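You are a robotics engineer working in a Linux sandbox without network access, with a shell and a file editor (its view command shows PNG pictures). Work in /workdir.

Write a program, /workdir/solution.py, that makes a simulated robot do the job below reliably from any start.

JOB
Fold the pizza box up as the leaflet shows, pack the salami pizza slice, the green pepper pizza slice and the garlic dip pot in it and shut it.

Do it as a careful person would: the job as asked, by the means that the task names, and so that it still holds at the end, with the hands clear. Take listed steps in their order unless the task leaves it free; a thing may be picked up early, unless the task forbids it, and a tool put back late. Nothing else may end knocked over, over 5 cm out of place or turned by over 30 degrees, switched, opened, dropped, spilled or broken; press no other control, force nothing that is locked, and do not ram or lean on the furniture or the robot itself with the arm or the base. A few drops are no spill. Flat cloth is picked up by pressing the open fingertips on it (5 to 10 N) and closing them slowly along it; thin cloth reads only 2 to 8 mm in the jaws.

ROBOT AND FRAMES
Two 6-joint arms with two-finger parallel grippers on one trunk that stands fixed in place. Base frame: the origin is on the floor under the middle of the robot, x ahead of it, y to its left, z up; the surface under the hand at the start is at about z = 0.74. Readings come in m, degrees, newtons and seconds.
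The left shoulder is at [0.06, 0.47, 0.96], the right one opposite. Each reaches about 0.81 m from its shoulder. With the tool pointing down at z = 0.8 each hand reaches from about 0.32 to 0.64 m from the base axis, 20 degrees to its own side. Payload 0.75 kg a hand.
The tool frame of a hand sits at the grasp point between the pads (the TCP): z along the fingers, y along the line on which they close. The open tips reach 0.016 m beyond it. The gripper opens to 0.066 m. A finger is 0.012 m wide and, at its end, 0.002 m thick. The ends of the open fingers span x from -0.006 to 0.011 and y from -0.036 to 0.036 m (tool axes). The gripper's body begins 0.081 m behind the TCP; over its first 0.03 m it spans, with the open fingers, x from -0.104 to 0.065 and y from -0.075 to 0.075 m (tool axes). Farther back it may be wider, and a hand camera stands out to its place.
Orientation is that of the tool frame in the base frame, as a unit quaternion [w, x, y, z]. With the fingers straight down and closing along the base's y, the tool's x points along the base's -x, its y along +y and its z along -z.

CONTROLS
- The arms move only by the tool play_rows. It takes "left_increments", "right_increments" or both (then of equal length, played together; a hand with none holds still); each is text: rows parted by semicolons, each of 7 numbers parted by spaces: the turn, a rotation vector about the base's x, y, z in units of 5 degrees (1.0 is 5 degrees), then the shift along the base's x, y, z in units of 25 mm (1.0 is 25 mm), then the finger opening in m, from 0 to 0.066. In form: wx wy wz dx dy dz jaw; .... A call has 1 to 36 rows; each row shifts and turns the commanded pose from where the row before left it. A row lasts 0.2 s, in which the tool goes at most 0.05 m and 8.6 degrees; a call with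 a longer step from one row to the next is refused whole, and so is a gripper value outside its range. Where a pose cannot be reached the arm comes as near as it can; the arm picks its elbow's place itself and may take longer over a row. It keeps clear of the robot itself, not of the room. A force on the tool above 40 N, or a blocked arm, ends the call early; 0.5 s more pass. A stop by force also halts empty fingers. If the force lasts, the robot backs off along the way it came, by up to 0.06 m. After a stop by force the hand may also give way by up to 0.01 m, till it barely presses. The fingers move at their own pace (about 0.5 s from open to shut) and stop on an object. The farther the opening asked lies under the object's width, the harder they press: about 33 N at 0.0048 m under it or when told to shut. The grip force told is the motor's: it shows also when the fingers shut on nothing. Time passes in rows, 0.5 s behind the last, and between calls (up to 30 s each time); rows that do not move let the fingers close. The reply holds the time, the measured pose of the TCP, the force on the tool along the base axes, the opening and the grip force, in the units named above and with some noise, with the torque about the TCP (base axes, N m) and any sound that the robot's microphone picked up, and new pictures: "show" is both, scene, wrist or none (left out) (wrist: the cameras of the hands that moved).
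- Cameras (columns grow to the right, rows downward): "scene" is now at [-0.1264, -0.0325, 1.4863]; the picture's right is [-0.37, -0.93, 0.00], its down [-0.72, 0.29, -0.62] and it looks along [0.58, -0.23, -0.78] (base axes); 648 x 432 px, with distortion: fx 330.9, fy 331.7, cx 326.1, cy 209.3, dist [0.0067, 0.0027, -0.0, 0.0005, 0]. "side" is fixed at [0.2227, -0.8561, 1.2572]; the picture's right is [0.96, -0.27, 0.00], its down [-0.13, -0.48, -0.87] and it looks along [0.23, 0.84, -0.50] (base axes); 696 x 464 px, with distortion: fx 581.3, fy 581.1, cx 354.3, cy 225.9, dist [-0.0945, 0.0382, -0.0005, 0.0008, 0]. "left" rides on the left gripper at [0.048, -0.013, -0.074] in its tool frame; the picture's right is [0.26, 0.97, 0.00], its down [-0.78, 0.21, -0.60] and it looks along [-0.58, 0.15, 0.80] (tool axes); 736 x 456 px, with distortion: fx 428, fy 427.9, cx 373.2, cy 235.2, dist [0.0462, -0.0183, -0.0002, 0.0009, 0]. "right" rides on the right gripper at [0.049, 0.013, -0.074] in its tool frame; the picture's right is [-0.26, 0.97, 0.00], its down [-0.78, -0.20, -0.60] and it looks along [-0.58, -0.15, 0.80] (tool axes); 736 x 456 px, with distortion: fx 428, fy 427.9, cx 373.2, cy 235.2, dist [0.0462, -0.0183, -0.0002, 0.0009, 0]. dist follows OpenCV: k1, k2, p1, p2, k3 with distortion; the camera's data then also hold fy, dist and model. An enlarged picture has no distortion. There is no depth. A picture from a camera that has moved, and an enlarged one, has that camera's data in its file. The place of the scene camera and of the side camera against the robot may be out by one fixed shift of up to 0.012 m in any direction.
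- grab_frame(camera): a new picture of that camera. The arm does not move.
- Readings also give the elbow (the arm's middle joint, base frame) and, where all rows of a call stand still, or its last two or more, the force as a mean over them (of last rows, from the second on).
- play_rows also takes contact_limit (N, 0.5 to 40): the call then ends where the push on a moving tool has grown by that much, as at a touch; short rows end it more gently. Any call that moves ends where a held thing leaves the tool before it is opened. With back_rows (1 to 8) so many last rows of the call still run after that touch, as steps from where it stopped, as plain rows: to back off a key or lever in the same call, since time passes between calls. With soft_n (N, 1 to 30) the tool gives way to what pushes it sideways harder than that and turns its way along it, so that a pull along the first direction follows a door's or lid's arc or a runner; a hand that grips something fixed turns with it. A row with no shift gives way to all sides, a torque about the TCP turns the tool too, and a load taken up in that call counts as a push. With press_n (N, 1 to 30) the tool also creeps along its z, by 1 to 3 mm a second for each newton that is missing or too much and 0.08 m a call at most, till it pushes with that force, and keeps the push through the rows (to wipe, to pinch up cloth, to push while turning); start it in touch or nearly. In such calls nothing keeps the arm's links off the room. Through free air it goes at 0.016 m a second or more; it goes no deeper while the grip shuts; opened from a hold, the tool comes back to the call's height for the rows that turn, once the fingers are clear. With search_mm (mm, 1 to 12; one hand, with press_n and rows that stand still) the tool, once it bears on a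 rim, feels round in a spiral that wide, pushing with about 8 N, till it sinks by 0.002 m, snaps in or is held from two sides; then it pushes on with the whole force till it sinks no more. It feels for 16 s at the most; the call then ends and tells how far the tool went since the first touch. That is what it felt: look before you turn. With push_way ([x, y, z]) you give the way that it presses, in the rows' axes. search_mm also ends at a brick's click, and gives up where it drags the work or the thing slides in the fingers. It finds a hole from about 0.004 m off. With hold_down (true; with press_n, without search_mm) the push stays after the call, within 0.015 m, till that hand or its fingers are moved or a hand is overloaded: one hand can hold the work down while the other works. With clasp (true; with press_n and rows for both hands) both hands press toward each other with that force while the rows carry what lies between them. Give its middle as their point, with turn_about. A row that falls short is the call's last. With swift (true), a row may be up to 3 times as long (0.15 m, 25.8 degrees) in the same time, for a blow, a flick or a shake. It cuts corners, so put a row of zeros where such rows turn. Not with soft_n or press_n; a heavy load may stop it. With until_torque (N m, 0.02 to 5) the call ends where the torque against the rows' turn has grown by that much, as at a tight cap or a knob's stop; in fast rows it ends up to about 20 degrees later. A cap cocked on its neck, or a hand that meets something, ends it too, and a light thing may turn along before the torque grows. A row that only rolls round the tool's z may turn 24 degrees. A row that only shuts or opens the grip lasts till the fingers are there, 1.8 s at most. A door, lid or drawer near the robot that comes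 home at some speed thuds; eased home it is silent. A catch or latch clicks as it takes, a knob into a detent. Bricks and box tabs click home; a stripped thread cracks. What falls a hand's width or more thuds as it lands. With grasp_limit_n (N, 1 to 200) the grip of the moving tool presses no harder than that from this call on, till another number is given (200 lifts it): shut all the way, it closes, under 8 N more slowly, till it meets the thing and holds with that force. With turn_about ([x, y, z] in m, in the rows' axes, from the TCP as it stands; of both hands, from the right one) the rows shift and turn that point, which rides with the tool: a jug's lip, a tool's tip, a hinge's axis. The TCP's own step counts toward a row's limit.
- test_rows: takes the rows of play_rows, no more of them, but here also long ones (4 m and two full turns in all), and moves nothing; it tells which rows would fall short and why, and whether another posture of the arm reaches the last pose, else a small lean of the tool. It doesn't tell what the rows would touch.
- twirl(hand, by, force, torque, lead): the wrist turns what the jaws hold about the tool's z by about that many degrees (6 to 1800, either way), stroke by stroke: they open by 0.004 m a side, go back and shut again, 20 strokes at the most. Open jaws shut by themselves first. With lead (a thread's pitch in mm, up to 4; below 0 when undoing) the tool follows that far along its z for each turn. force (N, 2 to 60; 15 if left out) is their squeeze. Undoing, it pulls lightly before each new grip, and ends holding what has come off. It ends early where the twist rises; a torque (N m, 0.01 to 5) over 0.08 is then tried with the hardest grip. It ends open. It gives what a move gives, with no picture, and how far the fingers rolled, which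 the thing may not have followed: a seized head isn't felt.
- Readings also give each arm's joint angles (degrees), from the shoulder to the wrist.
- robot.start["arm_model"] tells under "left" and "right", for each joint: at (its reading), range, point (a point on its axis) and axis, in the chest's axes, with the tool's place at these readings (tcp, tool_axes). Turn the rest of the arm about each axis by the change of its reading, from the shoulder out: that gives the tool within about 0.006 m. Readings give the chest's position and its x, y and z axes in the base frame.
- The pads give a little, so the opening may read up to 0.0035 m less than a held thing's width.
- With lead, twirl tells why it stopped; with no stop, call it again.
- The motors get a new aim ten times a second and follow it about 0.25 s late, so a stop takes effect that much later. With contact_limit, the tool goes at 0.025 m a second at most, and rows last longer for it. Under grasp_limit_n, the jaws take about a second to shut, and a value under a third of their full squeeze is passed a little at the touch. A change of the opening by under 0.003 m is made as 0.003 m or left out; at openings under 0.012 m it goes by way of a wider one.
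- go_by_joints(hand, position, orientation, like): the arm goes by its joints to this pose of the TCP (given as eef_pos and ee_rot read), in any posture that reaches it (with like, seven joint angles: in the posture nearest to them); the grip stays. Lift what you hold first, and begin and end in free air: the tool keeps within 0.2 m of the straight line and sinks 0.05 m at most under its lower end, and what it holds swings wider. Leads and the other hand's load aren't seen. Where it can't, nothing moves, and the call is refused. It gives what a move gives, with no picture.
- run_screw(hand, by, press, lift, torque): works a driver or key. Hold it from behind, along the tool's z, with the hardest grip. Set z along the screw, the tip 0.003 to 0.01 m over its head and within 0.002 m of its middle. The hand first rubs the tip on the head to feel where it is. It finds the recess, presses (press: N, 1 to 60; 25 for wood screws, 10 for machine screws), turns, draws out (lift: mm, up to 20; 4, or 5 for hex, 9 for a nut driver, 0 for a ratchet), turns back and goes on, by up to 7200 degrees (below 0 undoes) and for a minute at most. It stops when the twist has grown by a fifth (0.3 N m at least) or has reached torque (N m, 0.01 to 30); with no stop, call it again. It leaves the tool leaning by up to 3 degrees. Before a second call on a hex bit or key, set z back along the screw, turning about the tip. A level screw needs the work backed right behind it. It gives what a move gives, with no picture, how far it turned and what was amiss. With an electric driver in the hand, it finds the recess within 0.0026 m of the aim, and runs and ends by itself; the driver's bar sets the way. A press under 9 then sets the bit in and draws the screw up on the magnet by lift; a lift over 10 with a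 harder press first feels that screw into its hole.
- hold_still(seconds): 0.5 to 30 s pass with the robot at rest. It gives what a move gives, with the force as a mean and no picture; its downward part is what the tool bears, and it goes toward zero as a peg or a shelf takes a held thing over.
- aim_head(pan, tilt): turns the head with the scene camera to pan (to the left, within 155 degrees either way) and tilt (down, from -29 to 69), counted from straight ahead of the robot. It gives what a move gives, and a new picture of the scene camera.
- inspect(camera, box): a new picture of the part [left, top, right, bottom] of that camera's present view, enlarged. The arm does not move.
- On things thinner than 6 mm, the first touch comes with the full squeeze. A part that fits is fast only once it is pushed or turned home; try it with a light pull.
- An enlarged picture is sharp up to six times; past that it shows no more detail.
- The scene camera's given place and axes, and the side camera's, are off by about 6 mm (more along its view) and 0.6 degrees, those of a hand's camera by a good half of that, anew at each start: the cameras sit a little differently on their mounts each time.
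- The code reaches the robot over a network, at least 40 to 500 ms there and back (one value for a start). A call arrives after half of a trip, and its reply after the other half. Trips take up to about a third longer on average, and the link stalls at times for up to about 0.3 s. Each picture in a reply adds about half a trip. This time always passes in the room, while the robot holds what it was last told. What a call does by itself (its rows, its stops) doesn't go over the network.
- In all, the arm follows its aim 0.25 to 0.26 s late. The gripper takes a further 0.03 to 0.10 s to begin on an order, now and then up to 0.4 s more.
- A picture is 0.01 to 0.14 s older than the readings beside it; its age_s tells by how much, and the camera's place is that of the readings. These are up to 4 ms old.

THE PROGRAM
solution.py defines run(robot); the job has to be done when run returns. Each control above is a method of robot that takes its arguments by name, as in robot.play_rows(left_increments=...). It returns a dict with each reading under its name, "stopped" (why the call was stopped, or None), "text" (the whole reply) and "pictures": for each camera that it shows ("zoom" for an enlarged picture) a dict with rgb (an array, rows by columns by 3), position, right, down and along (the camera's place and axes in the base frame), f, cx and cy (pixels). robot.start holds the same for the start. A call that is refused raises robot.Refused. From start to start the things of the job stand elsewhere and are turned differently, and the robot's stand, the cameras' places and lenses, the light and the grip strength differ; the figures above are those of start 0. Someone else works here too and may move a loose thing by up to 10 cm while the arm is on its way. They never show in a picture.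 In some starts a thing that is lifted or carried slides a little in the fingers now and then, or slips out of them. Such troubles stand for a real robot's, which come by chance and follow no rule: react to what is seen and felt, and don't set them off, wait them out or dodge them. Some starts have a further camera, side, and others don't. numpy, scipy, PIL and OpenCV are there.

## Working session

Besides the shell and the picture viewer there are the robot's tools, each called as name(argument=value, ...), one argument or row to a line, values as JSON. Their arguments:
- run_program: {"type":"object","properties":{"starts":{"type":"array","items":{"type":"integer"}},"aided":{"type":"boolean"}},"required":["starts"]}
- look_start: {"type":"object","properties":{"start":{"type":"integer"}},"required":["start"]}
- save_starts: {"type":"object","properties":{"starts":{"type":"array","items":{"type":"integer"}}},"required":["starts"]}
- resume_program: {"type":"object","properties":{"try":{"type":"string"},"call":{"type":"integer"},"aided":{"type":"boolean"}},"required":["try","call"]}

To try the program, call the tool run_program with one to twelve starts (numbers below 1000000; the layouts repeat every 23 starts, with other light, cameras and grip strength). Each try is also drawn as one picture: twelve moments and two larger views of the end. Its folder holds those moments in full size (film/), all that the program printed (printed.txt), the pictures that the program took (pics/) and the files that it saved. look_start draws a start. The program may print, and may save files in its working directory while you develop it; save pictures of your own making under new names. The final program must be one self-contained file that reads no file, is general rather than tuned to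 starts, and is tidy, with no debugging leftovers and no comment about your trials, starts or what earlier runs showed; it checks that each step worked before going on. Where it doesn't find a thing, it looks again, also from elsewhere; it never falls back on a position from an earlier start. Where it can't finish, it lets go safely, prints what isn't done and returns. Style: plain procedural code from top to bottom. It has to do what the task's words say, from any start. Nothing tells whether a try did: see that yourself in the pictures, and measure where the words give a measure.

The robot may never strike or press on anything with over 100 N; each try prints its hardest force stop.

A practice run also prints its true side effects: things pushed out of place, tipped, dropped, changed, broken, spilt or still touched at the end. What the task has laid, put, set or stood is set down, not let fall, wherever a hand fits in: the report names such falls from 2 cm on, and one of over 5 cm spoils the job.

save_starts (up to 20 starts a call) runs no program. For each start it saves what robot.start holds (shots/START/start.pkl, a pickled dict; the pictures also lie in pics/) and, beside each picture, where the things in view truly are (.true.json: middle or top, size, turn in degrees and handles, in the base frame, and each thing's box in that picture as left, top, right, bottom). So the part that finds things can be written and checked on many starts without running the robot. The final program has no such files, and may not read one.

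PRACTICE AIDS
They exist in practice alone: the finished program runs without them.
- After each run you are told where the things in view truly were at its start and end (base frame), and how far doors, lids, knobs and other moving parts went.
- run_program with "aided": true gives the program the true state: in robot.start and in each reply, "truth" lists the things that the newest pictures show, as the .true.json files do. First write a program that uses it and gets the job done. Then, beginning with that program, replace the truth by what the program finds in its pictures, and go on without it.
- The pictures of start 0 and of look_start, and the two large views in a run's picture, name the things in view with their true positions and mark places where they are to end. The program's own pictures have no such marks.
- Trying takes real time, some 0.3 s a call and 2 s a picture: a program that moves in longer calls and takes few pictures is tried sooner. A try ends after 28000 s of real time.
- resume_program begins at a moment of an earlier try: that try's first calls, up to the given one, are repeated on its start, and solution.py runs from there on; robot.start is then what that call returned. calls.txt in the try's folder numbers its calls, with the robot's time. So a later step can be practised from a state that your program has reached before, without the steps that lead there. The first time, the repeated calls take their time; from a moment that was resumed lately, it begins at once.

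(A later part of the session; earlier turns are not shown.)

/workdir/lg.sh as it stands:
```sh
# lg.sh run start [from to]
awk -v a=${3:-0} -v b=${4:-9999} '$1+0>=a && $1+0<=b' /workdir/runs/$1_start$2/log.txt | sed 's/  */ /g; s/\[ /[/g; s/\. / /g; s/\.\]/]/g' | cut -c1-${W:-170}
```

run_program(
  starts=[3,5,6,8,10,11,13,14],
  aided=true,
)

```text
start 3: the program ran to its end; ended at 1529 s after 728 calls; force stops 0; side effects: none; picture: runs/041_start3/film.png
truly, at the start (base frame, m): pizza box middle [0.454, 0.122, 0.741], turned 159.0 degrees; salami pizza slice middle [0.541, -0.377, 0.762], turned 98.0 degrees; pizza box inside top [0.453, 0.12, 0.743], turned 159.0 degrees; green pepper pizza slice middle [0.458, -0.396, 0.762], turned 107.0 degrees; garlic dip pot middle [0.373, -0.415, 0.763], turned -77.0 degrees; pizza board middle [0.458, -0.396, 0.746], turned -77.0 degrees; pizza box right back ear middle [0.302, 0.051, 0.741], turned to 0.0 degrees (shut 90.0, open 0.0); pizza box right lid wing middle [0.268, -0.065, 0.741], turned to 0.0 degrees (shut 90.0, open 0.0); pizza box lid flap middle [0.329, -0.204, 0.741], turned to 0.0 degrees (shut 90.0, open 0.0); pizza box back wall middle [0.41, 0.009, 0.741], turned to -0.0 degrees (shut 90.0, open 0.0); pizza box lid middle [0.369, -0.099, 0.741], turned to 0.0 degrees (shut 90.0, open 0.0); pizza box left lid wing middle [0.467, -0.141, 0.741], turned to 0.0 degrees (shut 90.0, open 0.0); pizza box right side middle [0.345, 0.164, 0.741], turned to 0.0 degrees (shut 90.0, open 0.0); pizza box left back ear middle [0.519, -0.032, 0.741], turned to 0.0 degrees (shut 90.0, open 0.0); pizza box left side middle [0.562, 0.08, 0.741], turned to 0.0 degrees (shut 90.0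, open 0.0); pizza box right front ear middle [0.389, 0.278, 0.741], turned to -0.0 degrees (shut 90.0, open 0.0)
truly, at the end (base frame, m): pizza box middle [0.355, 0.109, 0.741], turned 175.0 degrees; salami pizza slice middle [0.395, 0.09, 0.753], turned 72.0 degrees; pizza box inside top [0.355, 0.107, 0.743], turned 175.0 degrees; green pepper pizza slice middle [0.309, 0.097, 0.753], turned 98.0 degrees; garlic dip pot middle [0.359, 0.15, 0.754], turned -83.0 degrees; pizza board middle [0.459, -0.396, 0.746], turned -77.0 degrees; pizza box wall top middle [0.363, 0.202, 0.79], turned to 90.7 degrees (shut 90.0, open 0.0); pizza box right front ear middle [0.301, 0.207, 0.766], turned to 89.6 degrees (shut 90.0, open 0.0); pizza box front wall middle [0.363, 0.205, 0.766], turned to 89.4 degrees (shut 90.0, open 0.0); pizza box inner wall middle [0.363, 0.198, 0.766], turned to 88.4 degrees (shut 90.0, open 0.0); pizza box lid flap middle [0.362, 0.194, 0.768], turned to 86.6 degrees (shut 90.0, open 0.0); pizza box left front ear middle [0.425, 0.196, 0.766], turned to 89.6 degrees (shut 90.0, open 0.0); pizza box right side middle [0.264, 0.117, 0.766], turned to 89.8 degrees (shut 90.0, open 0.0); pizza box right lid wing middle [0.268, 0.113, 0.77], turned to 90.9 degrees (shut 90.0, open 0.0); pizza box lid middle [0.354, 0.102, 0.789], turned to 93.1 degrees (shut 90.0, open 0.0); pizza box left lid wing middle [0.437, 0.098, 0.771], turned to 102.3 degrees (shut 90.0, open 0.0)
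truly, parts that move: pizza box right back ear turns from 90 (shut) to 0 (open) degrees: 0 at the start, -64.8 to 160.9 on the way, 89.4 at the end; pizza box right lid wing turns from 90 (shut) to 0 (open) degrees: 0 at the start, 0 to 165.6 on the way, 90.9 at the end; pizza box lid flap turns from 90 (shut) to 0 (open) degrees: 0 at the start, 0 to 136.5 on the way, 86.6 at the end; pizza box back wall turns from 90 (shut) to 0 (open) degrees: -0 at the start, -0.4 to 90.5 on the way, 87.5 at the end; pizza box lid turns from 90 (shut) to 0 (open) degrees: 0 at the start, -3.4 to 93.1 on the way, 93.1 at the end; pizza box left lid wing turns from 90 (shut) to 0 (open) degrees: 0 at the start, 0 to 172 on the way, 102.3 at the end; pizza box right side turns from 90 (shut) to 0 (open) degrees: 0 at the start, 0 to 158.3 on the way, 89.8 at the end; pizza box left back ear turns from 90 (shut) to 0 (open) degrees: 0 at the start, -77.1 to 155.9 on the way, 89.4 at the end

start 5: the program ran to its end; ended at 1203 s after 558 calls; force stops 0; side effects: none; picture: runs/041_start5/film.png
truly, at the start (base frame, m): pizza box middle [0.406, 0.094, 0.741], turned 163.0 degrees; salami pizza slice middle [0.545, -0.424, 0.762], turned 62.0 degrees; pizza box inside top [0.406, 0.092, 0.743], turned 163.0 degrees; green pepper pizza slice middle [0.467, -0.391, 0.762], turned 71.0 degrees; garlic dip pot middle [0.386, -0.357, 0.763], turned -113.0 degrees; pizza box right back ear middle [0.26, 0.012, 0.741], turned to 0.0 degrees (shut 90.0, open 0.0); pizza box right side middle [0.295, 0.128, 0.741], turned to 0.0 degrees (shut 90.0, open 0.0); pizza box back wall middle [0.371, -0.022, 0.741], turned to -0.0 degrees (shut 90.0, open 0.0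); pizza box right lid wing middle [0.235, -0.105, 0.741], turned to 0.0 degrees (shut 90.0, open 0.0); pizza box lid flap middle [0.305, -0.24, 0.741], turned to 0.0 degrees (shut 90.0, open 0.0); pizza box lid middle [0.337, -0.133, 0.741], turned to 0.0 degrees (shut 90.0, open 0.0); pizza board middle [0.467, -0.391, 0.746], turned -113.0 degrees; pizza box left lid wing middle [0.438, -0.167, 0.741], turned to 0.0 degrees (shut 90.0, open 0.0); pizza box right front ear middle [0.331, 0.245, 0.741], turned to -0.0 degrees (shut 90.0, open 0.0); pizza box left back ear middle [0.482, -0.056, 0.741], turned to 0.0 degrees (shut 90.0, open 0.0); pizza box front wall middle [0.442, 0.21, 0.741], turned to -0.0 degrees (shut 90.0, open 0.0)
truly, at the end (base frame, m): pizza box middle [0.346, 0.099, 0.741], turned 174.0 degrees; salami pizza slice middle [0.387, 0.078, 0.753], turned 71.0 degrees; pizza box inside top [0.346, 0.097, 0.743], turned 174.0 degrees; green pepper pizza slice middle [0.3, 0.087, 0.753], turned 99.0 degrees; garlic dip pot middle [0.349, 0.14, 0.754], turned -119.0 degrees; pizza board middle [0.467, -0.391, 0.746], turned -113.0 degrees; pizza box wall top middle [0.355, 0.192, 0.791], turned to 88.3 degrees (shut 90.0, open 0.0); pizza box right front ear middle [0.293, 0.198, 0.766], turned to 89.6 degrees (shut 90.0, open 0.0); pizza box front wall middle [0.355, 0.195, 0.766], turned to 89.4 degrees (shut 90.0, open 0.0); pizza box inner wall middle [0.355, 0.188, 0.767], turned to 90.8 degrees (shut 90.0, open 0.0); pizza box lid flap middle [0.354, 0.184, 0.766], turned to 86.2 degrees (shut 90.0, open 0.0); pizza box left front ear middle [0.417, 0.186, 0.766], turned to 89.6 degrees (shut 90.0, open 0.0); pizza box right side middle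 [0.255, 0.108, 0.766], turned to 90.1 degrees (shut 90.0, open 0.0); pizza box right lid wing middle [0.262, 0.103, 0.769], turned to 97.6 degrees (shut 90.0, open 0.0); pizza box lid middle [0.345, 0.092, 0.788], turned to 93.6 degrees (shut 90.0, open 0.0); pizza box left lid wing middle [0.431, 0.087, 0.769], turned to 92.8 degrees (shut 90.0, open 0.0)
truly, parts that move: pizza box right back ear turns from 90 (shut) to 0 (open) degrees: 0 at the start, -65.1 to 167.3 on the way, 89.5 at the end; pizza box right side turns from 90 (shut) to 0 (open) degrees: 0 at the start, 0 to 158.5 on the way, 90.1 at the end; pizza box back wall turns from 90 (shut) to 0 (open) degrees: -0 at the start, -0.3 to 90.5 on the way, 87.8 at the end; pizza box right lid wing turns from 90 (shut) to 0 (open) degrees: 0 at the start, 0 to 168.8 on the way, 97.6 at the end; pizza box lid flap turns from 90 (shut) to 0 (open) degrees: 0 at the start, 0 to 136.6 on the way, 86.2 at the end; pizza box lid turns from 90 (shut) to 0 (open) degrees: 0 at the start, -0.1 to 93.6 on the way, 93.6 at the end; pizza box left lid wing turns from 90 (shut) to 0 (open) degrees: 0 at the start, 0 to 164.6 on the way, 92.8 at the end; pizza box right front ear turns from 90 (shut) to 0 (open) degrees: -0 at the start, -70.1 to 165.1 on the way, 89.6 at the end

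start 6: the program ran to its end; ended at 1418 s after 685 calls; force stops 0; side effects: none; picture: runs/041_start6/film.png
truly, at the start (base frame, m): pizza box middle [0.444, 0.115, 0.741], turned 164.0 degrees; salami pizza slice middle [0.594, -0.347, 0.762], turned 95.0 degrees; pizza box inside top [0.444, 0.113, 0.743], turned 164.0 degrees; green pepper pizza slice middle [0.51, -0.363, 0.762], turned 104.0 degrees; garlic dip pot middle [0.424, -0.378, 0.763], turned -80.0 degrees; pizza board middle [0.51, -0.362, 0.746], turned -80.0 degrees; pizza box right back ear middle [0.299, 0.031, 0.741], turned to 0.0 degrees (shut 90.0, open 0.0); pizza box lid flap middle [0.347, -0.22, 0.741], turned to 0.0 degrees (shut 90.0, open 0.0); pizza box right side middle [0.333, 0.147, 0.741], turned to 0.0 degrees (shut 90.0, open 0.0); pizza box right lid wing middle [0.275, -0.086, 0.741], turned to 0.0 degrees (shut 90.0, open 0.0); pizza box back wall middle [0.41, -0.001, 0.741], turned to -0.0 degrees (shut 90.0, open 0.0); pizza box left lid wing middle [0.479, -0.146, 0.741], turned to 0.0 degrees (shut 90.0, open 0.0); pizza box lid middle [0.378, -0.113, 0.741], turned to 0.0 degrees (shut 90.0, open 0.0); pizza box right front ear middle [0.367, 0.265, 0.741], turned to -0.0 degrees (shut 90.0, open 0.0); pizza box left back ear middle [0.522, -0.033, 0.741], turned to 0.0 degrees (shut 90.0, open 0.0); pizza box front wall middle [0.478, 0.231, 0.741], turned to -0.0 degrees (shut 90.0, open 0.0)
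truly, at the end (base frame, m): pizza box middle [0.355, 0.101, 0.741], turned 174.0 degrees; salami pizza slice middle [0.396, 0.085, 0.753], turned 72.0 degrees; pizza box inside top [0.355, 0.1, 0.743], turned 174.0 degrees; green pepper pizza slice middle [0.309, 0.095, 0.753], turned 100.0 degrees; garlic dip pot middle [0.356, 0.143, 0.754], turned -85.0 degrees; pizza box wall top middle [0.364, 0.194, 0.791], turned to 89.1 degrees (shut 90.0, open 0.0); pizza box right front ear middle [0.302, 0.201, 0.766], turned to 89.6 degrees (shut 90.0, open 0.0); pizza board middle [0.51, -0.362, 0.746], turned -80.0 degrees; pizza box front wall middle [0.365, 0.198, 0.766], turned to 89.4 degrees (shut 90.0, open 0.0); pizza box inner wall middle [0.364, 0.191, 0.766], turned to 90.0 degrees (shut 90.0, open 0.0); pizza box lid flap middle [0.364, 0.186, 0.768], turned to 86.8 degrees (shut 90.0, open 0.0); pizza box left front ear middle [0.427, 0.188, 0.766], turned to 89.6 degrees (shut 90.0, open 0.0); pizza box right side middle [0.264, 0.111, 0.766], turned to 90.0 degrees (shut 90.0, open 0.0); pizza box right lid wing middle [0.27, 0.106, 0.77], turned to 96.8 degrees (shut 90.0, open 0.0); pizza box lid middle [0.354, 0.094, 0.789], turned to 93.0 degrees (shut 90.0, open 0.0); pizza box left lid wing middle [0.438, 0.089, 0.77], turned to 99.7 degrees (shut 90.0, open 0.0)
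truly, parts that move: pizza box right back ear turns from 90 (shut) to 0 (open) degrees: 0 at the start, -65 to 165.5 on the way, 89.5 at the end; pizza box lid flap turns from 90 (shut) to 0 (open) degrees: 0 at the start, 0 to 135.1 on the way, 86.8 at the end; pizza box right side turns from 90 (shut) to 0 (open) degrees: 0 at the start, 0 to 158.3 on the way, 90 at the end; pizza box right lid wing turns from 90 (shut) to 0 (open) degrees: 0 at the start, 0 to 167.9 on the way, 96.8 at the end; pizza box back wall turns from 90 (shut) to 0 (open) degrees: -0 at the start, -0.7 to 90.5 on the way, 87.7 at the end; pizza box left lid wing turns from 90 (shut) to 0 (open) degrees: 0 at the start, 0 to 172 on the way, 99.7 at the end; pizza box lid turns from 90 (shut) to 0 (open) degrees: 0 at the start, -0.5 to 93 on the way, 93 at the end; pizza box right front ear turns from 90 (shut) to 0 (open) degrees: -0 at the start, -69.7 to 158.7 on the way, 89.6 at the end

start 8: the program ran to its end; ended at 1254 s after 589 calls; force stops 0; side effects: none; picture: runs/041_start8/film.png
truly, at the start (base frame, m): pizza box middle [0.449, 0.079, 0.741], turned -170.0 degrees; salami pizza slice middle [0.489, -0.376, 0.762], turned 87.0 degrees; pizza box inside top [0.45, 0.078, 0.743], turned -170.0 degrees; green pepper pizza slice middle [0.404, -0.379, 0.762], turned 96.0 degrees; garlic dip pot middle [0.316, -0.382, 0.763], turned -88.0 degrees; pizza box right side middle [0.335, 0.06, 0.741], turned to 0.0 degrees (shut 90.0, open 0.0); pizza box right back ear middle [0.356, -0.059, 0.741], turned to 0.0 degrees (shut 90.0, open 0.0); pizza box back wall middle [0.47, -0.04, 0.741], turned to -0.0 degrees (shut 90.0, open 0.0); pizza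 box right front ear middle [0.314, 0.18, 0.741], turned to -0.0 degrees (shut 90.0, open 0.0); pizza box right lid wing middle [0.386, -0.176, 0.741], turned to 0.0 degrees (shut 90.0, open 0.0); pizza board middle [0.404, -0.379, 0.746], turned -88.0 degrees; pizza box lid middle [0.49, -0.155, 0.741], turned to 0.0 degrees (shut 90.0, open 0.0); pizza box front wall middle [0.429, 0.199, 0.741], turned to -0.0 degrees (shut 90.0, open 0.0); pizza box wall top middle [0.424, 0.226, 0.741], turned to -0.0 degrees (shut 90.0, open 0.0); pizza box inner wall middle [0.42, 0.253, 0.741], turned to 0.0 degrees (shut 90.0, open 0.0); pizza box lid flap middle [0.509, -0.264, 0.741], turned to 0.0 degrees (shut 90.0, open 0.0)
truly, at the end (base frame, m): pizza box middle [0.352, 0.096, 0.741], turned 175.0 degrees; salami pizza slice middle [0.395, 0.078, 0.753], turned 71.0 degrees; pizza box inside top [0.352, 0.094, 0.743], turned 175.0 degrees; green pepper pizza slice middle [0.307, 0.085, 0.753], turned 98.0 degrees; garlic dip pot middle [0.358, 0.139, 0.754], turned -93.0 degrees; pizza board middle [0.404, -0.379, 0.746], turned -88.0 degrees; pizza box wall top middle [0.361, 0.189, 0.79], turned to 90.6 degrees (shut 90.0, open 0.0); pizza box right front ear middle [0.299, 0.194, 0.766], turned to 89.6 degrees (shut 90.0, open 0.0); pizza box front wall middle [0.361, 0.192, 0.766], turned to 89.4 degrees (shut 90.0, open 0.0); pizza box inner wall middle [0.36, 0.185, 0.766], turned to 88.6 degrees (shut 90.0, open 0.0); pizza box lid flap middle [0.36, 0.18, 0.765], turned to 85.7 degrees (shut 90.0, open 0.0); pizza box left front ear middle [0.423, 0.183, 0.766], turned to 89.6 degrees (shut 90.0, open 0.0); pizza box right side middle [0.261, 0.104, 0.766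], turned to 89.9 degrees (shut 90.0, open 0.0); pizza box right lid wing middle [0.268, 0.099, 0.769], turned to 97.0 degrees (shut 90.0, open 0.0); pizza box lid middle [0.352, 0.089, 0.788], turned to 94.0 degrees (shut 90.0, open 0.0); pizza box left lid wing middle [0.437, 0.084, 0.769], turned to 95.1 degrees (shut 90.0, open 0.0)
truly, parts that move: pizza box right side turns from 90 (shut) to 0 (open) degrees: 0 at the start, 0 to 159 on the way, 89.9 at the end; pizza box right back ear turns from 90 (shut) to 0 (open) degrees: 0 at the start, -66.7 to 165.9 on the way, 89.4 at the end; pizza box back wall turns from 90 (shut) to 0 (open) degrees: -0 at the start, -0.2 to 90.5 on the way, 87.6 at the end; pizza box right front ear turns from 90 (shut) to 0 (open) degrees: -0 at the start, -72 to 160.6 on the way, 89.6 at the end; pizza box right lid wing turns from 90 (shut) to 0 (open) degrees: 0 at the start, 0 to 169 on the way, 97 at the end; pizza box lid turns from 90 (shut) to 0 (open) degrees: 0 at the start, 0 to 94.1 on the way, 94 at the end; pizza box front wall turns from 90 (shut) to 0 (open) degrees: -0 at the start, -0 to 90.5 on the way, 89.4 at the end; pizza box wall top turns from 90 (shut) to 0 (open) degrees: -0 at the start, -0 to 97.4 on the way, 90.6 at the end

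start 10: the program ran to its end; ended at 1367 s after 557 calls; force stops 0; side effects: none; picture: runs/041_start10/film.png
truly, at the start (base frame, m): pizza box middle [0.47, 0.112, 0.741], turned 173.0 degrees; salami pizza slice middle [0.574, -0.343, 0.762], turned 95.0 degrees; pizza box inside top [0.47, 0.11, 0.743], turned 173.0 degrees; green pepper pizza slice middle [0.491, -0.358, 0.762], turned 104.0 degrees; garlic dip pot middle [0.404, -0.374, 0.763], turned -80.0 degrees; pizza board middle [0.491, -0.358, 0.746], turned -80.0 degrees; pizza box right back ear middle [0.339, 0.008, 0.741], turned to 0.0 degrees (shut 90.0, open 0.0); pizza box lid flap middle [0.425, -0.234, 0.741], turned to 0.0 degrees (shut 90.0, open 0.0); pizza box right side middle [0.355, 0.127, 0.741], turned to 0.0 degrees (shut 90.0, open 0.0); pizza box right lid wing middle [0.333, -0.113, 0.741], turned to 0.0 degrees (shut 90.0, open 0.0); pizza box back wall middle [0.454, -0.008, 0.741], turned to -0.0 degrees (shut 90.0, open 0.0); pizza box lid middle [0.439, -0.123, 0.741], turned to 0.0 degrees (shut 90.0, open 0.0); pizza box left lid wing middle [0.544, -0.14, 0.741], turned to 0.0 degrees (shut 90.0, open 0.0); pizza box right front ear middle [0.371, 0.249, 0.741], turned to -0.0 degrees (shut 90.0, open 0.0); pizza box left back ear middle [0.569, -0.023, 0.741], turned to 0.0 degrees (shut 90.0, open 0.0); pizza box front wall middle [0.486, 0.232, 0.741], turned to -0.0 degrees (shut 90.0, open 0.0)
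truly, at the end (base frame, m): pizza box middle [0.352, 0.101, 0.741], turned 174.0 degrees; salami pizza slice middle [0.394, 0.083, 0.753], turned 70.0 degrees; pizza box inside top [0.352, 0.099, 0.743], turned 174.0 degrees; green pepper pizza slice middle [0.307, 0.093, 0.753], turned 97.0 degrees; garlic dip pot middle [0.358, 0.141, 0.754], turned -86.0 degrees; pizza board middle [0.491, -0.358, 0.746], turned -80.0 degrees; pizza box wall top middle [0.363, 0.194, 0.791], turned to 90.1 degrees (shut 90.0, open 0.0); pizza box right front ear middle [0.301, 0.201, 0.766], turned to 89.6 degrees (shut 90.0, open 0.0); pizza box front wall middle [0.363, 0.197, 0.766], turned to 89.4 degrees (shut 90.0, open 0.0); pizza box inner wall middle [0.362, 0.19, 0.766], turned to 89.1 degrees (shut 90.0, open 0.0); pizza box lid flap middle [0.362, 0.185, 0.768], turned to 86.5 degrees (shut 90.0, open 0.0); pizza box left front ear middle [0.424, 0.187, 0.766], turned to 89.6 degrees (shut 90.0, open 0.0); pizza box right side middle [0.261, 0.111, 0.766], turned to 90.1 degrees (shut 90.0, open 0.0); pizza box right lid wing middle [0.266, 0.106, 0.77], turned to 91.5 degrees (shut 90.0, open 0.0); pizza box lid middle [0.351, 0.094, 0.789], turned to 93.2 degrees (shut 90.0, open 0.0); pizza box left lid wing middle [0.435, 0.087, 0.77], turned to 100.1 degrees (shut 90.0, open 0.0)
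truly, parts that move: pizza box right back ear turns from 90 (shut) to 0 (open) degrees: 0 at the start, -66.2 to 164.9 on the way, 89.4 at the end; pizza box lid flap turns from 90 (shut) to 0 (open) degrees: 0 at the start, 0 to 138 on the way, 86.5 at the end; pizza box right side turns from 90 (shut) to 0 (open) degrees: 0 at the start, 0 to 158.8 on the way, 90.1 at the end; pizza box right lid wing turns from 90 (shut) to 0 (open) degrees: 0 at the start, 0 to 165.6 on the way, 91.5 at the end; pizza box back wall turns from 90 (shut) to 0 (open) degrees: -0 at the start, -1 to 90.5 on the way, 87.5 at the end; pizza box lid turns from 90 (shut) to 0 (open) degrees: 0 at the start, -0.9 to 93.2 on the way, 93.2 at the end; pizza box left lid wing turns from 90 (shut) to 0 (open) degrees: 0 at the start, 0 to 169.9 on the way, 100.1 at the end; pizza box right front ear turns from 90 (shut) to 0 (open) degrees: -0 at the start, -71.2 to 158.4 on the way, 89.6 at the end

start 11: the program ran to its end; ended at 973 s after 461 calls; force stops 0; side effects: none; picture: runs/041_start11/film.png
truly, at the start (base frame, m): pizza box middle [0.424, 0.088, 0.741], turned 155.0 degrees; salami pizza slice middle [0.53, -0.399, 0.762], turned 94.0 degrees; pizza box inside top [0.424, 0.086, 0.743], turned 155.0 degrees; green pepper pizza slice middle [0.446, -0.412, 0.762], turned 103.0 degrees; garlic dip pot middle [0.359, -0.425, 0.763], turned -81.0 degrees; pizza box right back ear middle [0.269, 0.026, 0.741], turned to 0.0 degrees (shut 90.0, open 0.0); pizza box back wall middle [0.374, -0.022, 0.741], turned to -0.0 degrees (shut 90.0, open 0.0); pizza board middle [0.446, -0.412, 0.746], turned -81.0 degrees; pizza box right lid wing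 middle [0.228, -0.087, 0.741], turned to 0.0 degrees (shut 90.0, open 0.0); pizza box lid middle [0.326, -0.128, 0.741], turned to 0.0 degrees (shut 90.0, open 0.0); pizza box lid flap middle [0.279, -0.229, 0.741], turned to 0.0 degrees (shut 90.0, open 0.0); pizza box right side middle [0.319, 0.136, 0.741], turned to 0.0 degrees (shut 90.0, open 0.0); pizza box left lid wing middle [0.421, -0.175, 0.741], turned to 0.0 degrees (shut 90.0, open 0.0); pizza box left back ear middle [0.48, -0.07, 0.741], turned to 0.0 degrees (shut 90.0, open 0.0); pizza box left side middle [0.53, 0.04, 0.741], turned to 0.0 degrees (shut 90.0, open 0.0); pizza box right front ear middle [0.37, 0.248, 0.741], turned to -0.0 degrees (shut 90.0, open 0.0)
truly, at the end (base frame, m): pizza box middle [0.403, 0.148, 0.742], turned 178.0 degrees; salami pizza slice middle [0.53, -0.399, 0.762], turned 94.0 degrees; pizza box inside top [0.403, 0.147, 0.743], turned 178.0 degrees; green pepper pizza slice middle [0.446, -0.412, 0.762], turned 103.0 degrees; garlic dip pot middle [0.359, -0.425, 0.763], turned -81.0 degrees; pizza board middle [0.446, -0.412, 0.746], turned -81.0 degrees; pizza box right front ear middle [0.344, 0.244, 0.766], turned to 89.6 degrees (shut 90.0, open 0.0); pizza box wall top middle [0.406, 0.242, 0.791], turned to 88.7 degrees (shut 90.0, open 0.0); pizza box front wall middle [0.406, 0.245, 0.766], turned to 89.4 degrees (shut 90.0, open 0.0); pizza box inner wall middle [0.406, 0.238, 0.767], turned to 90.5 degrees (shut 90.0, open 0.0); pizza box left front ear middle [0.468, 0.24, 0.766], turned to 89.6 degrees (shut 90.0, open 0.0); pizza box lid flap middle [0.392, -0.2, 0.742], turned to 0.1 degrees (shut 90.0, open 0.0); pizza box right side middle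 [0.312, 0.151, 0.766], turned to 90.0 degrees (shut 90.0, open 0.0); pizza box left side middle [0.495, 0.145, 0.766], turned to 90.1 degrees (shut 90.0, open 0.0); pizza box right lid wing middle [0.289, -0.089, 0.742], turned to 0.1 degrees (shut 90.0, open 0.0); pizza box lid middle [0.396, -0.089, 0.741], turned to 0.0 degrees (shut 90.0, open 0.0)
truly, parts that move: pizza box right back ear turns from 90 (shut) to 0 (open) degrees: 0 at the start, -63.9 to 168.7 on the way, 88.5 at the end; pizza box back wall turns from 90 (shut) to 0 (open) degrees: -0 at the start, -0.6 to 1.1 on the way, -0 at the end; pizza box right lid wing turns from 90 (shut) to 0 (open) degrees: 0 at the start, 0 to 0.1 on the way, 0.1 at the end; pizza box lid turns from 90 (shut) to 0 (open) degrees: 0 at the start, -0.1 to 0.1 on the way, 0 at the end; pizza box lid flap turns from 90 (shut) to 0 (open) degrees: 0 at the start, 0 to 0.1 on the way, 0.1 at the end; pizza box right side turns from 90 (shut) to 0 (open) degrees: 0 at the start, 0 to 158.1 on the way, 90 at the end; pizza box left lid wing turns from 90 (shut) to 0 (open) degrees: 0 at the start, 0 to 172 on the way, 100.6 at the end; pizza box left back ear turns from 90 (shut) to 0 (open) degrees: 0 at the start, -50 to 158.3 on the way, 82.6 at the end
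TROUBLE the far wing does not stay folded

start 13: the program ran to its end; ended at 1325 s after 576 calls; force stops 0; side effects: none; picture: runs/041_start13/film.png
truly, at the start (base frame, m): pizza box middle [0.444, 0.075, 0.741], turned 172.0 degrees; salami pizza slice middle [0.538, -0.413, 0.762], turned 88.0 degrees; pizza box inside top [0.444, 0.074, 0.743], turned 172.0 degrees; green pepper pizza slice middle [0.453, -0.417, 0.762], turned 97.0 degrees; garlic dip pot middle [0.365, -0.422, 0.763], turned -87.0 degrees; pizza box right back ear middle [0.312, -0.028, 0.741], turned to 0.0 degrees (shut 90.0, open 0.0); pizza box right side middle [0.329, 0.092, 0.741], turned to 0.0 degrees (shut 90.0, open 0.0); pizza box back wall middle [0.427, -0.045, 0.741], turned to -0.0 degrees (shut 90.0, open 0.0); pizza box right lid wing middle [0.304, -0.147, 0.741], turned to 0.0 degrees (shut 90.0, open 0.0); pizza board middle [0.453, -0.417, 0.746], turned -87.0 degrees; pizza box lid middle [0.41, -0.16, 0.741], turned to 0.0 degrees (shut 90.0, open 0.0); pizza box lid flap middle [0.394, -0.27, 0.741], turned to 0.0 degrees (shut 90.0, open 0.0); pizza box left back ear middle [0.542, -0.061, 0.741], turned to 0.0 degrees (shut 90.0, open 0.0); pizza box right front ear middle [0.347, 0.213, 0.741], turned to -0.0 degrees (shut 90.0, open 0.0); pizza box left side middle [0.559, 0.059, 0.741], turned to 0.0 degrees (shut 90.0, open 0.0); pizza box front wall middle [0.462, 0.195, 0.741], turned to -0.0 degrees (shut 90.0, open 0.0)
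truly, at the end (base frame, m): pizza box middle [0.353, 0.095, 0.741], turned 174.0 degrees; salami pizza slice middle [0.394, 0.077, 0.753], turned 70.0 degrees; pizza box inside top [0.353, 0.093, 0.743], turned 174.0 degrees; green pepper pizza slice middle [0.309, 0.087, 0.753], turned 96.0 degrees; garlic dip pot middle [0.359, 0.137, 0.754], turned -92.0 degrees; pizza board middle [0.453, -0.417, 0.746], turned -87.0 degrees; pizza box wall top middle [0.363, 0.188, 0.791], turned to 90.5 degrees (shut 90.0, open 0.0); pizza box right front ear middle [0.301, 0.194, 0.765], turned to 89.6 degrees (shut 90.0, open 0.0); pizza box front wall middle [0.363, 0.191, 0.766], turned to 89.4 degrees (shut 90.0, open 0.0); pizza box inner wall middle [0.362, 0.184, 0.766], turned to 88.7 degrees (shut 90.0, open 0.0); pizza box lid flap middle [0.362, 0.18, 0.767], turned to 86.9 degrees (shut 90.0, open 0.0); pizza box left front ear middle [0.425, 0.182, 0.766], turned to 89.6 degrees (shut 90.0, open 0.0); pizza box right side middle [0.263, 0.104, 0.766], turned to 91.2 degrees (shut 90.0, open 0.0); pizza box right lid wing middle [0.267, 0.1, 0.77], turned to 90.5 degrees (shut 90.0, open 0.0); pizza box lid middle [0.353, 0.089, 0.789], turned to 92.9 degrees (shut 90.0, open 0.0); pizza box left lid wing middle [0.437, 0.083, 0.77], turned to 97.6 degrees (shut 90.0, open 0.0)
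truly, parts that move: pizza box right back ear turns from 90 (shut) to 0 (open) degrees: 0 at the start, -64.4 to 168.3 on the way, 89.6 at the end; pizza box right side turns from 90 (shut) to 0 (open) degrees: 0 at the start, 0 to 158.3 on the way, 91.2 at the end; pizza box back wall turns from 90 (shut) to 0 (open) degrees: -0 at the start, -0.5 to 90.5 on the way, 88 at the end; pizza box right lid wing turns from 90 (shut) to 0 (open) degrees: 0 at the start, 0 to 164 on the way, 90.5 at the end; pizza box lid turns from 90 (shut) to 0 (open) degrees: 0 at the start, 0 to 92.9 on the way, 92.9 at the end; pizza box lid flap turns from 90 (shut) to 0 (open) degrees: 0 at the start, 0 to 136.8 on the way, 86.9 at the end; pizza box left back ear turns from 90 (shut) to 0 (open) degrees: 0 at the start, -76 to 151.6 on the way, 89.4 at the end; pizza box right front ear turns from 90 (shut) to 0 (open) degrees: -0 at the start, -69.8 to 163.8 on the way, 89.6 at the end

start 14: the program ran to its end; ended at 1040 s after 488 calls; force stops 0; side effects: none; picture: runs/041_start14/film.png
truly, at the start (base frame, m): pizza box middle [0.439, 0.129, 0.741], turned 154.0 degrees; salami pizza slice middle [0.602, -0.383, 0.762], turned 82.0 degrees; pizza box inside top [0.439, 0.127, 0.743], turned 154.0 degrees; green pepper pizza slice middle [0.517, -0.379, 0.762], turned 91.0 degrees; garlic dip pot middle [0.429, -0.375, 0.763], turned -93.0 degrees; pizza box back wall middle [0.387, 0.019, 0.741], turned to -0.0 degrees (shut 90.0, open 0.0); pizza box right back ear middle [0.283, 0.07, 0.741], turned to 0.0 degrees (shut 90.0, open 0.0); pizza box lid middle [0.337, -0.085, 0.741], turned to 0.0 degrees (shut 90.0, open 0.0); pizza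 box right lid wing middle [0.24, -0.042, 0.741], turned to 0.0 degrees (shut 90.0, open 0.0); pizza box left back ear middle [0.492, -0.03, 0.741], turned to 0.0 degrees (shut 90.0, open 0.0); pizza board middle [0.517, -0.379, 0.746], turned -93.0 degrees; pizza box right side middle [0.335, 0.179, 0.741], turned to 0.0 degrees (shut 90.0, open 0.0); pizza box left lid wing middle [0.432, -0.134, 0.741], turned to 0.0 degrees (shut 90.0, open 0.0); pizza box left side middle [0.544, 0.079, 0.741], turned to 0.0 degrees (shut 90.0, open 0.0); pizza box lid flap middle [0.289, -0.186, 0.741], turned to 0.0 degrees (shut 90.0, open 0.0); pizza box front wall middle [0.492, 0.238, 0.741], turned to -0.0 degrees (shut 90.0, open 0.0)
truly, at the end (base frame, m): pizza box middle [0.403, 0.147, 0.742], turned 178.0 degrees; salami pizza slice middle [0.602, -0.383, 0.762], turned 82.0 degrees; pizza box inside top [0.403, 0.145, 0.743], turned 178.0 degrees; green pepper pizza slice middle [0.517, -0.379, 0.762], turned 91.0 degrees; garlic dip pot middle [0.429, -0.375, 0.763], turned -93.0 degrees; pizza box right front ear middle [0.343, 0.242, 0.766], turned to 89.6 degrees (shut 90.0, open 0.0); pizza box wall top middle [0.406, 0.24, 0.791], turned to 90.4 degrees (shut 90.0, open 0.0); pizza box front wall middle [0.406, 0.243, 0.766], turned to 89.4 degrees (shut 90.0, open 0.0); pizza box inner wall middle [0.406, 0.236, 0.766], turned to 88.8 degrees (shut 90.0, open 0.0); pizza board middle [0.517, -0.379, 0.746], turned -93.0 degrees; pizza box left front ear middle [0.468, 0.238, 0.766], turned to 89.6 degrees (shut 90.0, open 0.0); pizza box lid flap middle [0.392, -0.202, 0.742], turned to 0.1 degrees (shut 90.0, open 0.0); pizza box right side middle [0.311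, 0.149, 0.766], turned to 89.9 degrees (shut 90.0, open 0.0); pizza box left side middle [0.494, 0.144, 0.766], turned to 89.9 degrees (shut 90.0, open 0.0); pizza box right lid wing middle [0.29, -0.091, 0.742], turned to 0.1 degrees (shut 90.0, open 0.0); pizza box lid middle [0.396, -0.091, 0.741], turned to 0.0 degrees (shut 90.0, open 0.0)
truly, parts that move: pizza box back wall turns from 90 (shut) to 0 (open) degrees: -0 at the start, -0.6 to 0.2 on the way, -0 at the end; pizza box right back ear turns from 90 (shut) to 0 (open) degrees: 0 at the start, -65 to 167.3 on the way, 88 at the end; pizza box lid turns from 90 (shut) to 0 (open) degrees: 0 at the start, 0 to 0 on the way, 0 at the end; pizza box right lid wing turns from 90 (shut) to 0 (open) degrees: 0 at the start, 0 to 0.1 on the way, 0.1 at the end; pizza box left back ear turns from 90 (shut) to 0 (open) degrees: 0 at the start, -76.6 to 153.2 on the way, 80 at the end; pizza box right side turns from 90 (shut) to 0 (open) degrees: 0 at the start, 0 to 158.3 on the way, 89.9 at the end; pizza box left lid wing turns from 90 (shut) to 0 (open) degrees: 0 at the start, 0 to 172 on the way, 101.4 at the end; pizza box left side turns from 90 (shut) to 0 (open) degrees: 0 at the start, 0 to 160.4 on the way, 89.9 at the end
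TROUBLE the far wing does not stay folded
```

```bash
cd /workdir; for s in 3 5 6 8 10 11 13 14; do echo "== $s"; W=130 sh lg.sh 041 $s | grep -E "wing [-0-9]+/|MISHAP|STOP|TROUBLE" | head -12; done
```

```text
== 3
386 look [403.7 145.8 -3 ] 0.96 err [-0.1 0.5 0.1] far wing -17/100
388 look [403.7 146.1 -3 ] 0.97 err [-0.1 0.8 0.2] far wing -17/100
391 look [404.8 144.3 -3 ] 0.97 err [1.1 0.1 0.1] far wing -17/100
419 look [409.5 146.2 -2.9] 0.97 err [-0.3 0.9 0.3] far wing -17/100
434 look [400.2 145.6 -1.8] 0.96 err [0.4 0.3 0.4] far wing -17/100
440 look [401.4 144.2 -1.9] 0.97 err [0.7 0.9 0.3] far wing -17/100
468 look [409.8 146.4 -2.4] 0.98 err [0.1 0.1 -0.2] far wing -19/101
483 look [398.6 147.7 -1.6] 0.97 err [-0.2 0.4 0.6] far wing -19/101
487 look [399.6 146.4 -1.7] 0.98 err [0.8 0.1 0.5] far wing -19/101
516 look [404.4 149 -1.5] 1.00 err [-0.4 0.7 -0.3] far wing 103/102
562 look [385.3 155.8 12.4] 1.00 err [0.6 0.3 0.6] near wing 90/90
== 5
356 look [400.9 143.4 -2.1] 1.00 err [-0.5 0.6 0.3] far wing 94/93
403 look [385 156.6 11.7] 1.00 err [-0.3 0.8 0.1] near wing 96/98
== 6
360 look [401.5 145.5 -2.4] 0.98 err [-0.2 0.6 0.2] far wing -17/99
362 look [401.4 145.6 -2.4] 0.97 err [-0.3 0.7 0.2] far wing -17/99
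365 look [402 144.7 -2.5] 0.97 err [-0.7 0.8 0.1] far wing -17/99
390 look [406.2 146.5 -2.4] 0.98 err [-0.5 0.6 0.3] far wing -18/100
392 look [406.3 146.6 -2.4] 0.97 err [-0.4 0.7 0.3] far wing -18/100
396 look [407 145.4 -2.4] 0.97 err [-0.7 0.5 0.3] far wing -18/100
423 look [412.2 146.8 -2.2] 0.98 err [-0.5 0.8 0.4] far wing -19/101
436 look [399.4 145.2 -1.2] 0.98 err [-0.3 0.3 0.4] far wing -19/101
440 look [400 144.7 -1.3] 0.98 err [0.2 0.9 0.3] far wing -19/101
468 look [406.8 147.9 -1.1] 1.00 err [-0.9 0.9 0.5] far wing 102/102
515 look [382.3 156.6 12.8] 1.00 err [-0.1 0.9 0.5] near wing 96/96
== 8
351 look [401.9 144.3 -2.2] 0.98 err [-0.9 -0.1 -0.1] far wing -11/92
353 look [402 144.6 -2.2] 0.98 err [-0.8 0.2 -0.1] far wing -11/92
359 look [403.5 141.7 -2.2] 0.97 err [-0.3 -0.6 -0 ] far wing -11/92
387 look [406 143.9 -2.3] 1.00 err [-0.7 -0.5 -0.2] far wing 97/96
433 look [385.5 155.2 12.2] 0.99 err [-1.4 0.1 0.3] near wing 96/97
== 10
348 look [404.1 144.2 -2.5] 1.00 err [-0.6 0.6 0.3] far wing 101/100
395 look [386.5 155.8 12.3] 1.00 err [-1.1 0.5 0.1] near wing 90/91
== 11
351 look [400 145.1 -2.3] 0.97 err [-0.3 0.6 0.5] far wing -11/92
353 look [400 145.1 -2.3] 0.97 err [-0.3 0.6 0.5] far wing -11/92
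357 look [400.6 144.4 -2.4] 0.96 err [0.3 -0 0.4] far wing -11/92
385 look [408 146.9 -2.7] 0.97 err [-0.3 0.3 0 ] far wing -13/95
387 look [408.1 146.9 -2.7] 0.98 err [-0.2 0.4 0.1] far wing -13/95
390 look [408.6 145.9 -2.8] 0.98 err [-0.7 0.4 -0 ] far wing -13/95
416 look [411.7 147.5 -2.7] 0.97 err [-0.6 -0 0.1] far wing -15/97
429 look [399.5 146 -1.5] 0.96 err [-0.8 0.5 0.2] far wing -15/97
433 look [400 145.7 -1.7] 0.96 err [-0.3 0.2 0.1] far wing -15/97
461 look [404.9 148 -1.5] 0.97 err [-0.4 0.5 0.3] far wing -19/100
461 TROUBLE the far wing does not stay folded
== 13
371 look [401.7 141.9 -1.8] 1.00 err [-0.1 0.3 -0.3] far wing 99/98
416 look [387.6 154 12.8] 1.00 err [-0.2 -0.4 0.3] near wing 90/90
== 14
374 look [400.5 144.9 -2.5] 0.97 err [-0.2 0.6 -0.3] far wing -10/90
376 look [400.4 145.1 -2.5] 0.97 err [-0.3 0.8 -0.3] far wing -10/90
379 look [401.4 143.4 -2.5] 0.96 err [-0.2 0.1 -0.4] far wing -10/90
408 look [405.8 143.1 -2.6] 0.95 err [-0.9 0.8 -0.4] far wing -15/97
410 look [405.6 143.1 -2.6] 0.97 err [-1 0.8 -0.4] far wing -15/97
414 look [407 140.8 -2.5] 0.97 err [-0.6 0.5 -0.3] far wing -15/97
442 look [412.2 143.9 -2.4] 0.91 err [-0.5 0.7 -0.2] far wing -17/100
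455 look [399.7 145 -1.8] 0.92 err [-1 0.7 0.4] far wing -17/100
459 look [400.7 143.6 -1.8] 0.91 err [0 0.3 0.4] far wing -17/100
488 look [405.1 146.3 -1.8] 0.98 err [-0.6 0.1 0.4] far wing -20/101
488 TROUBLE the far wing does not stay folded
```

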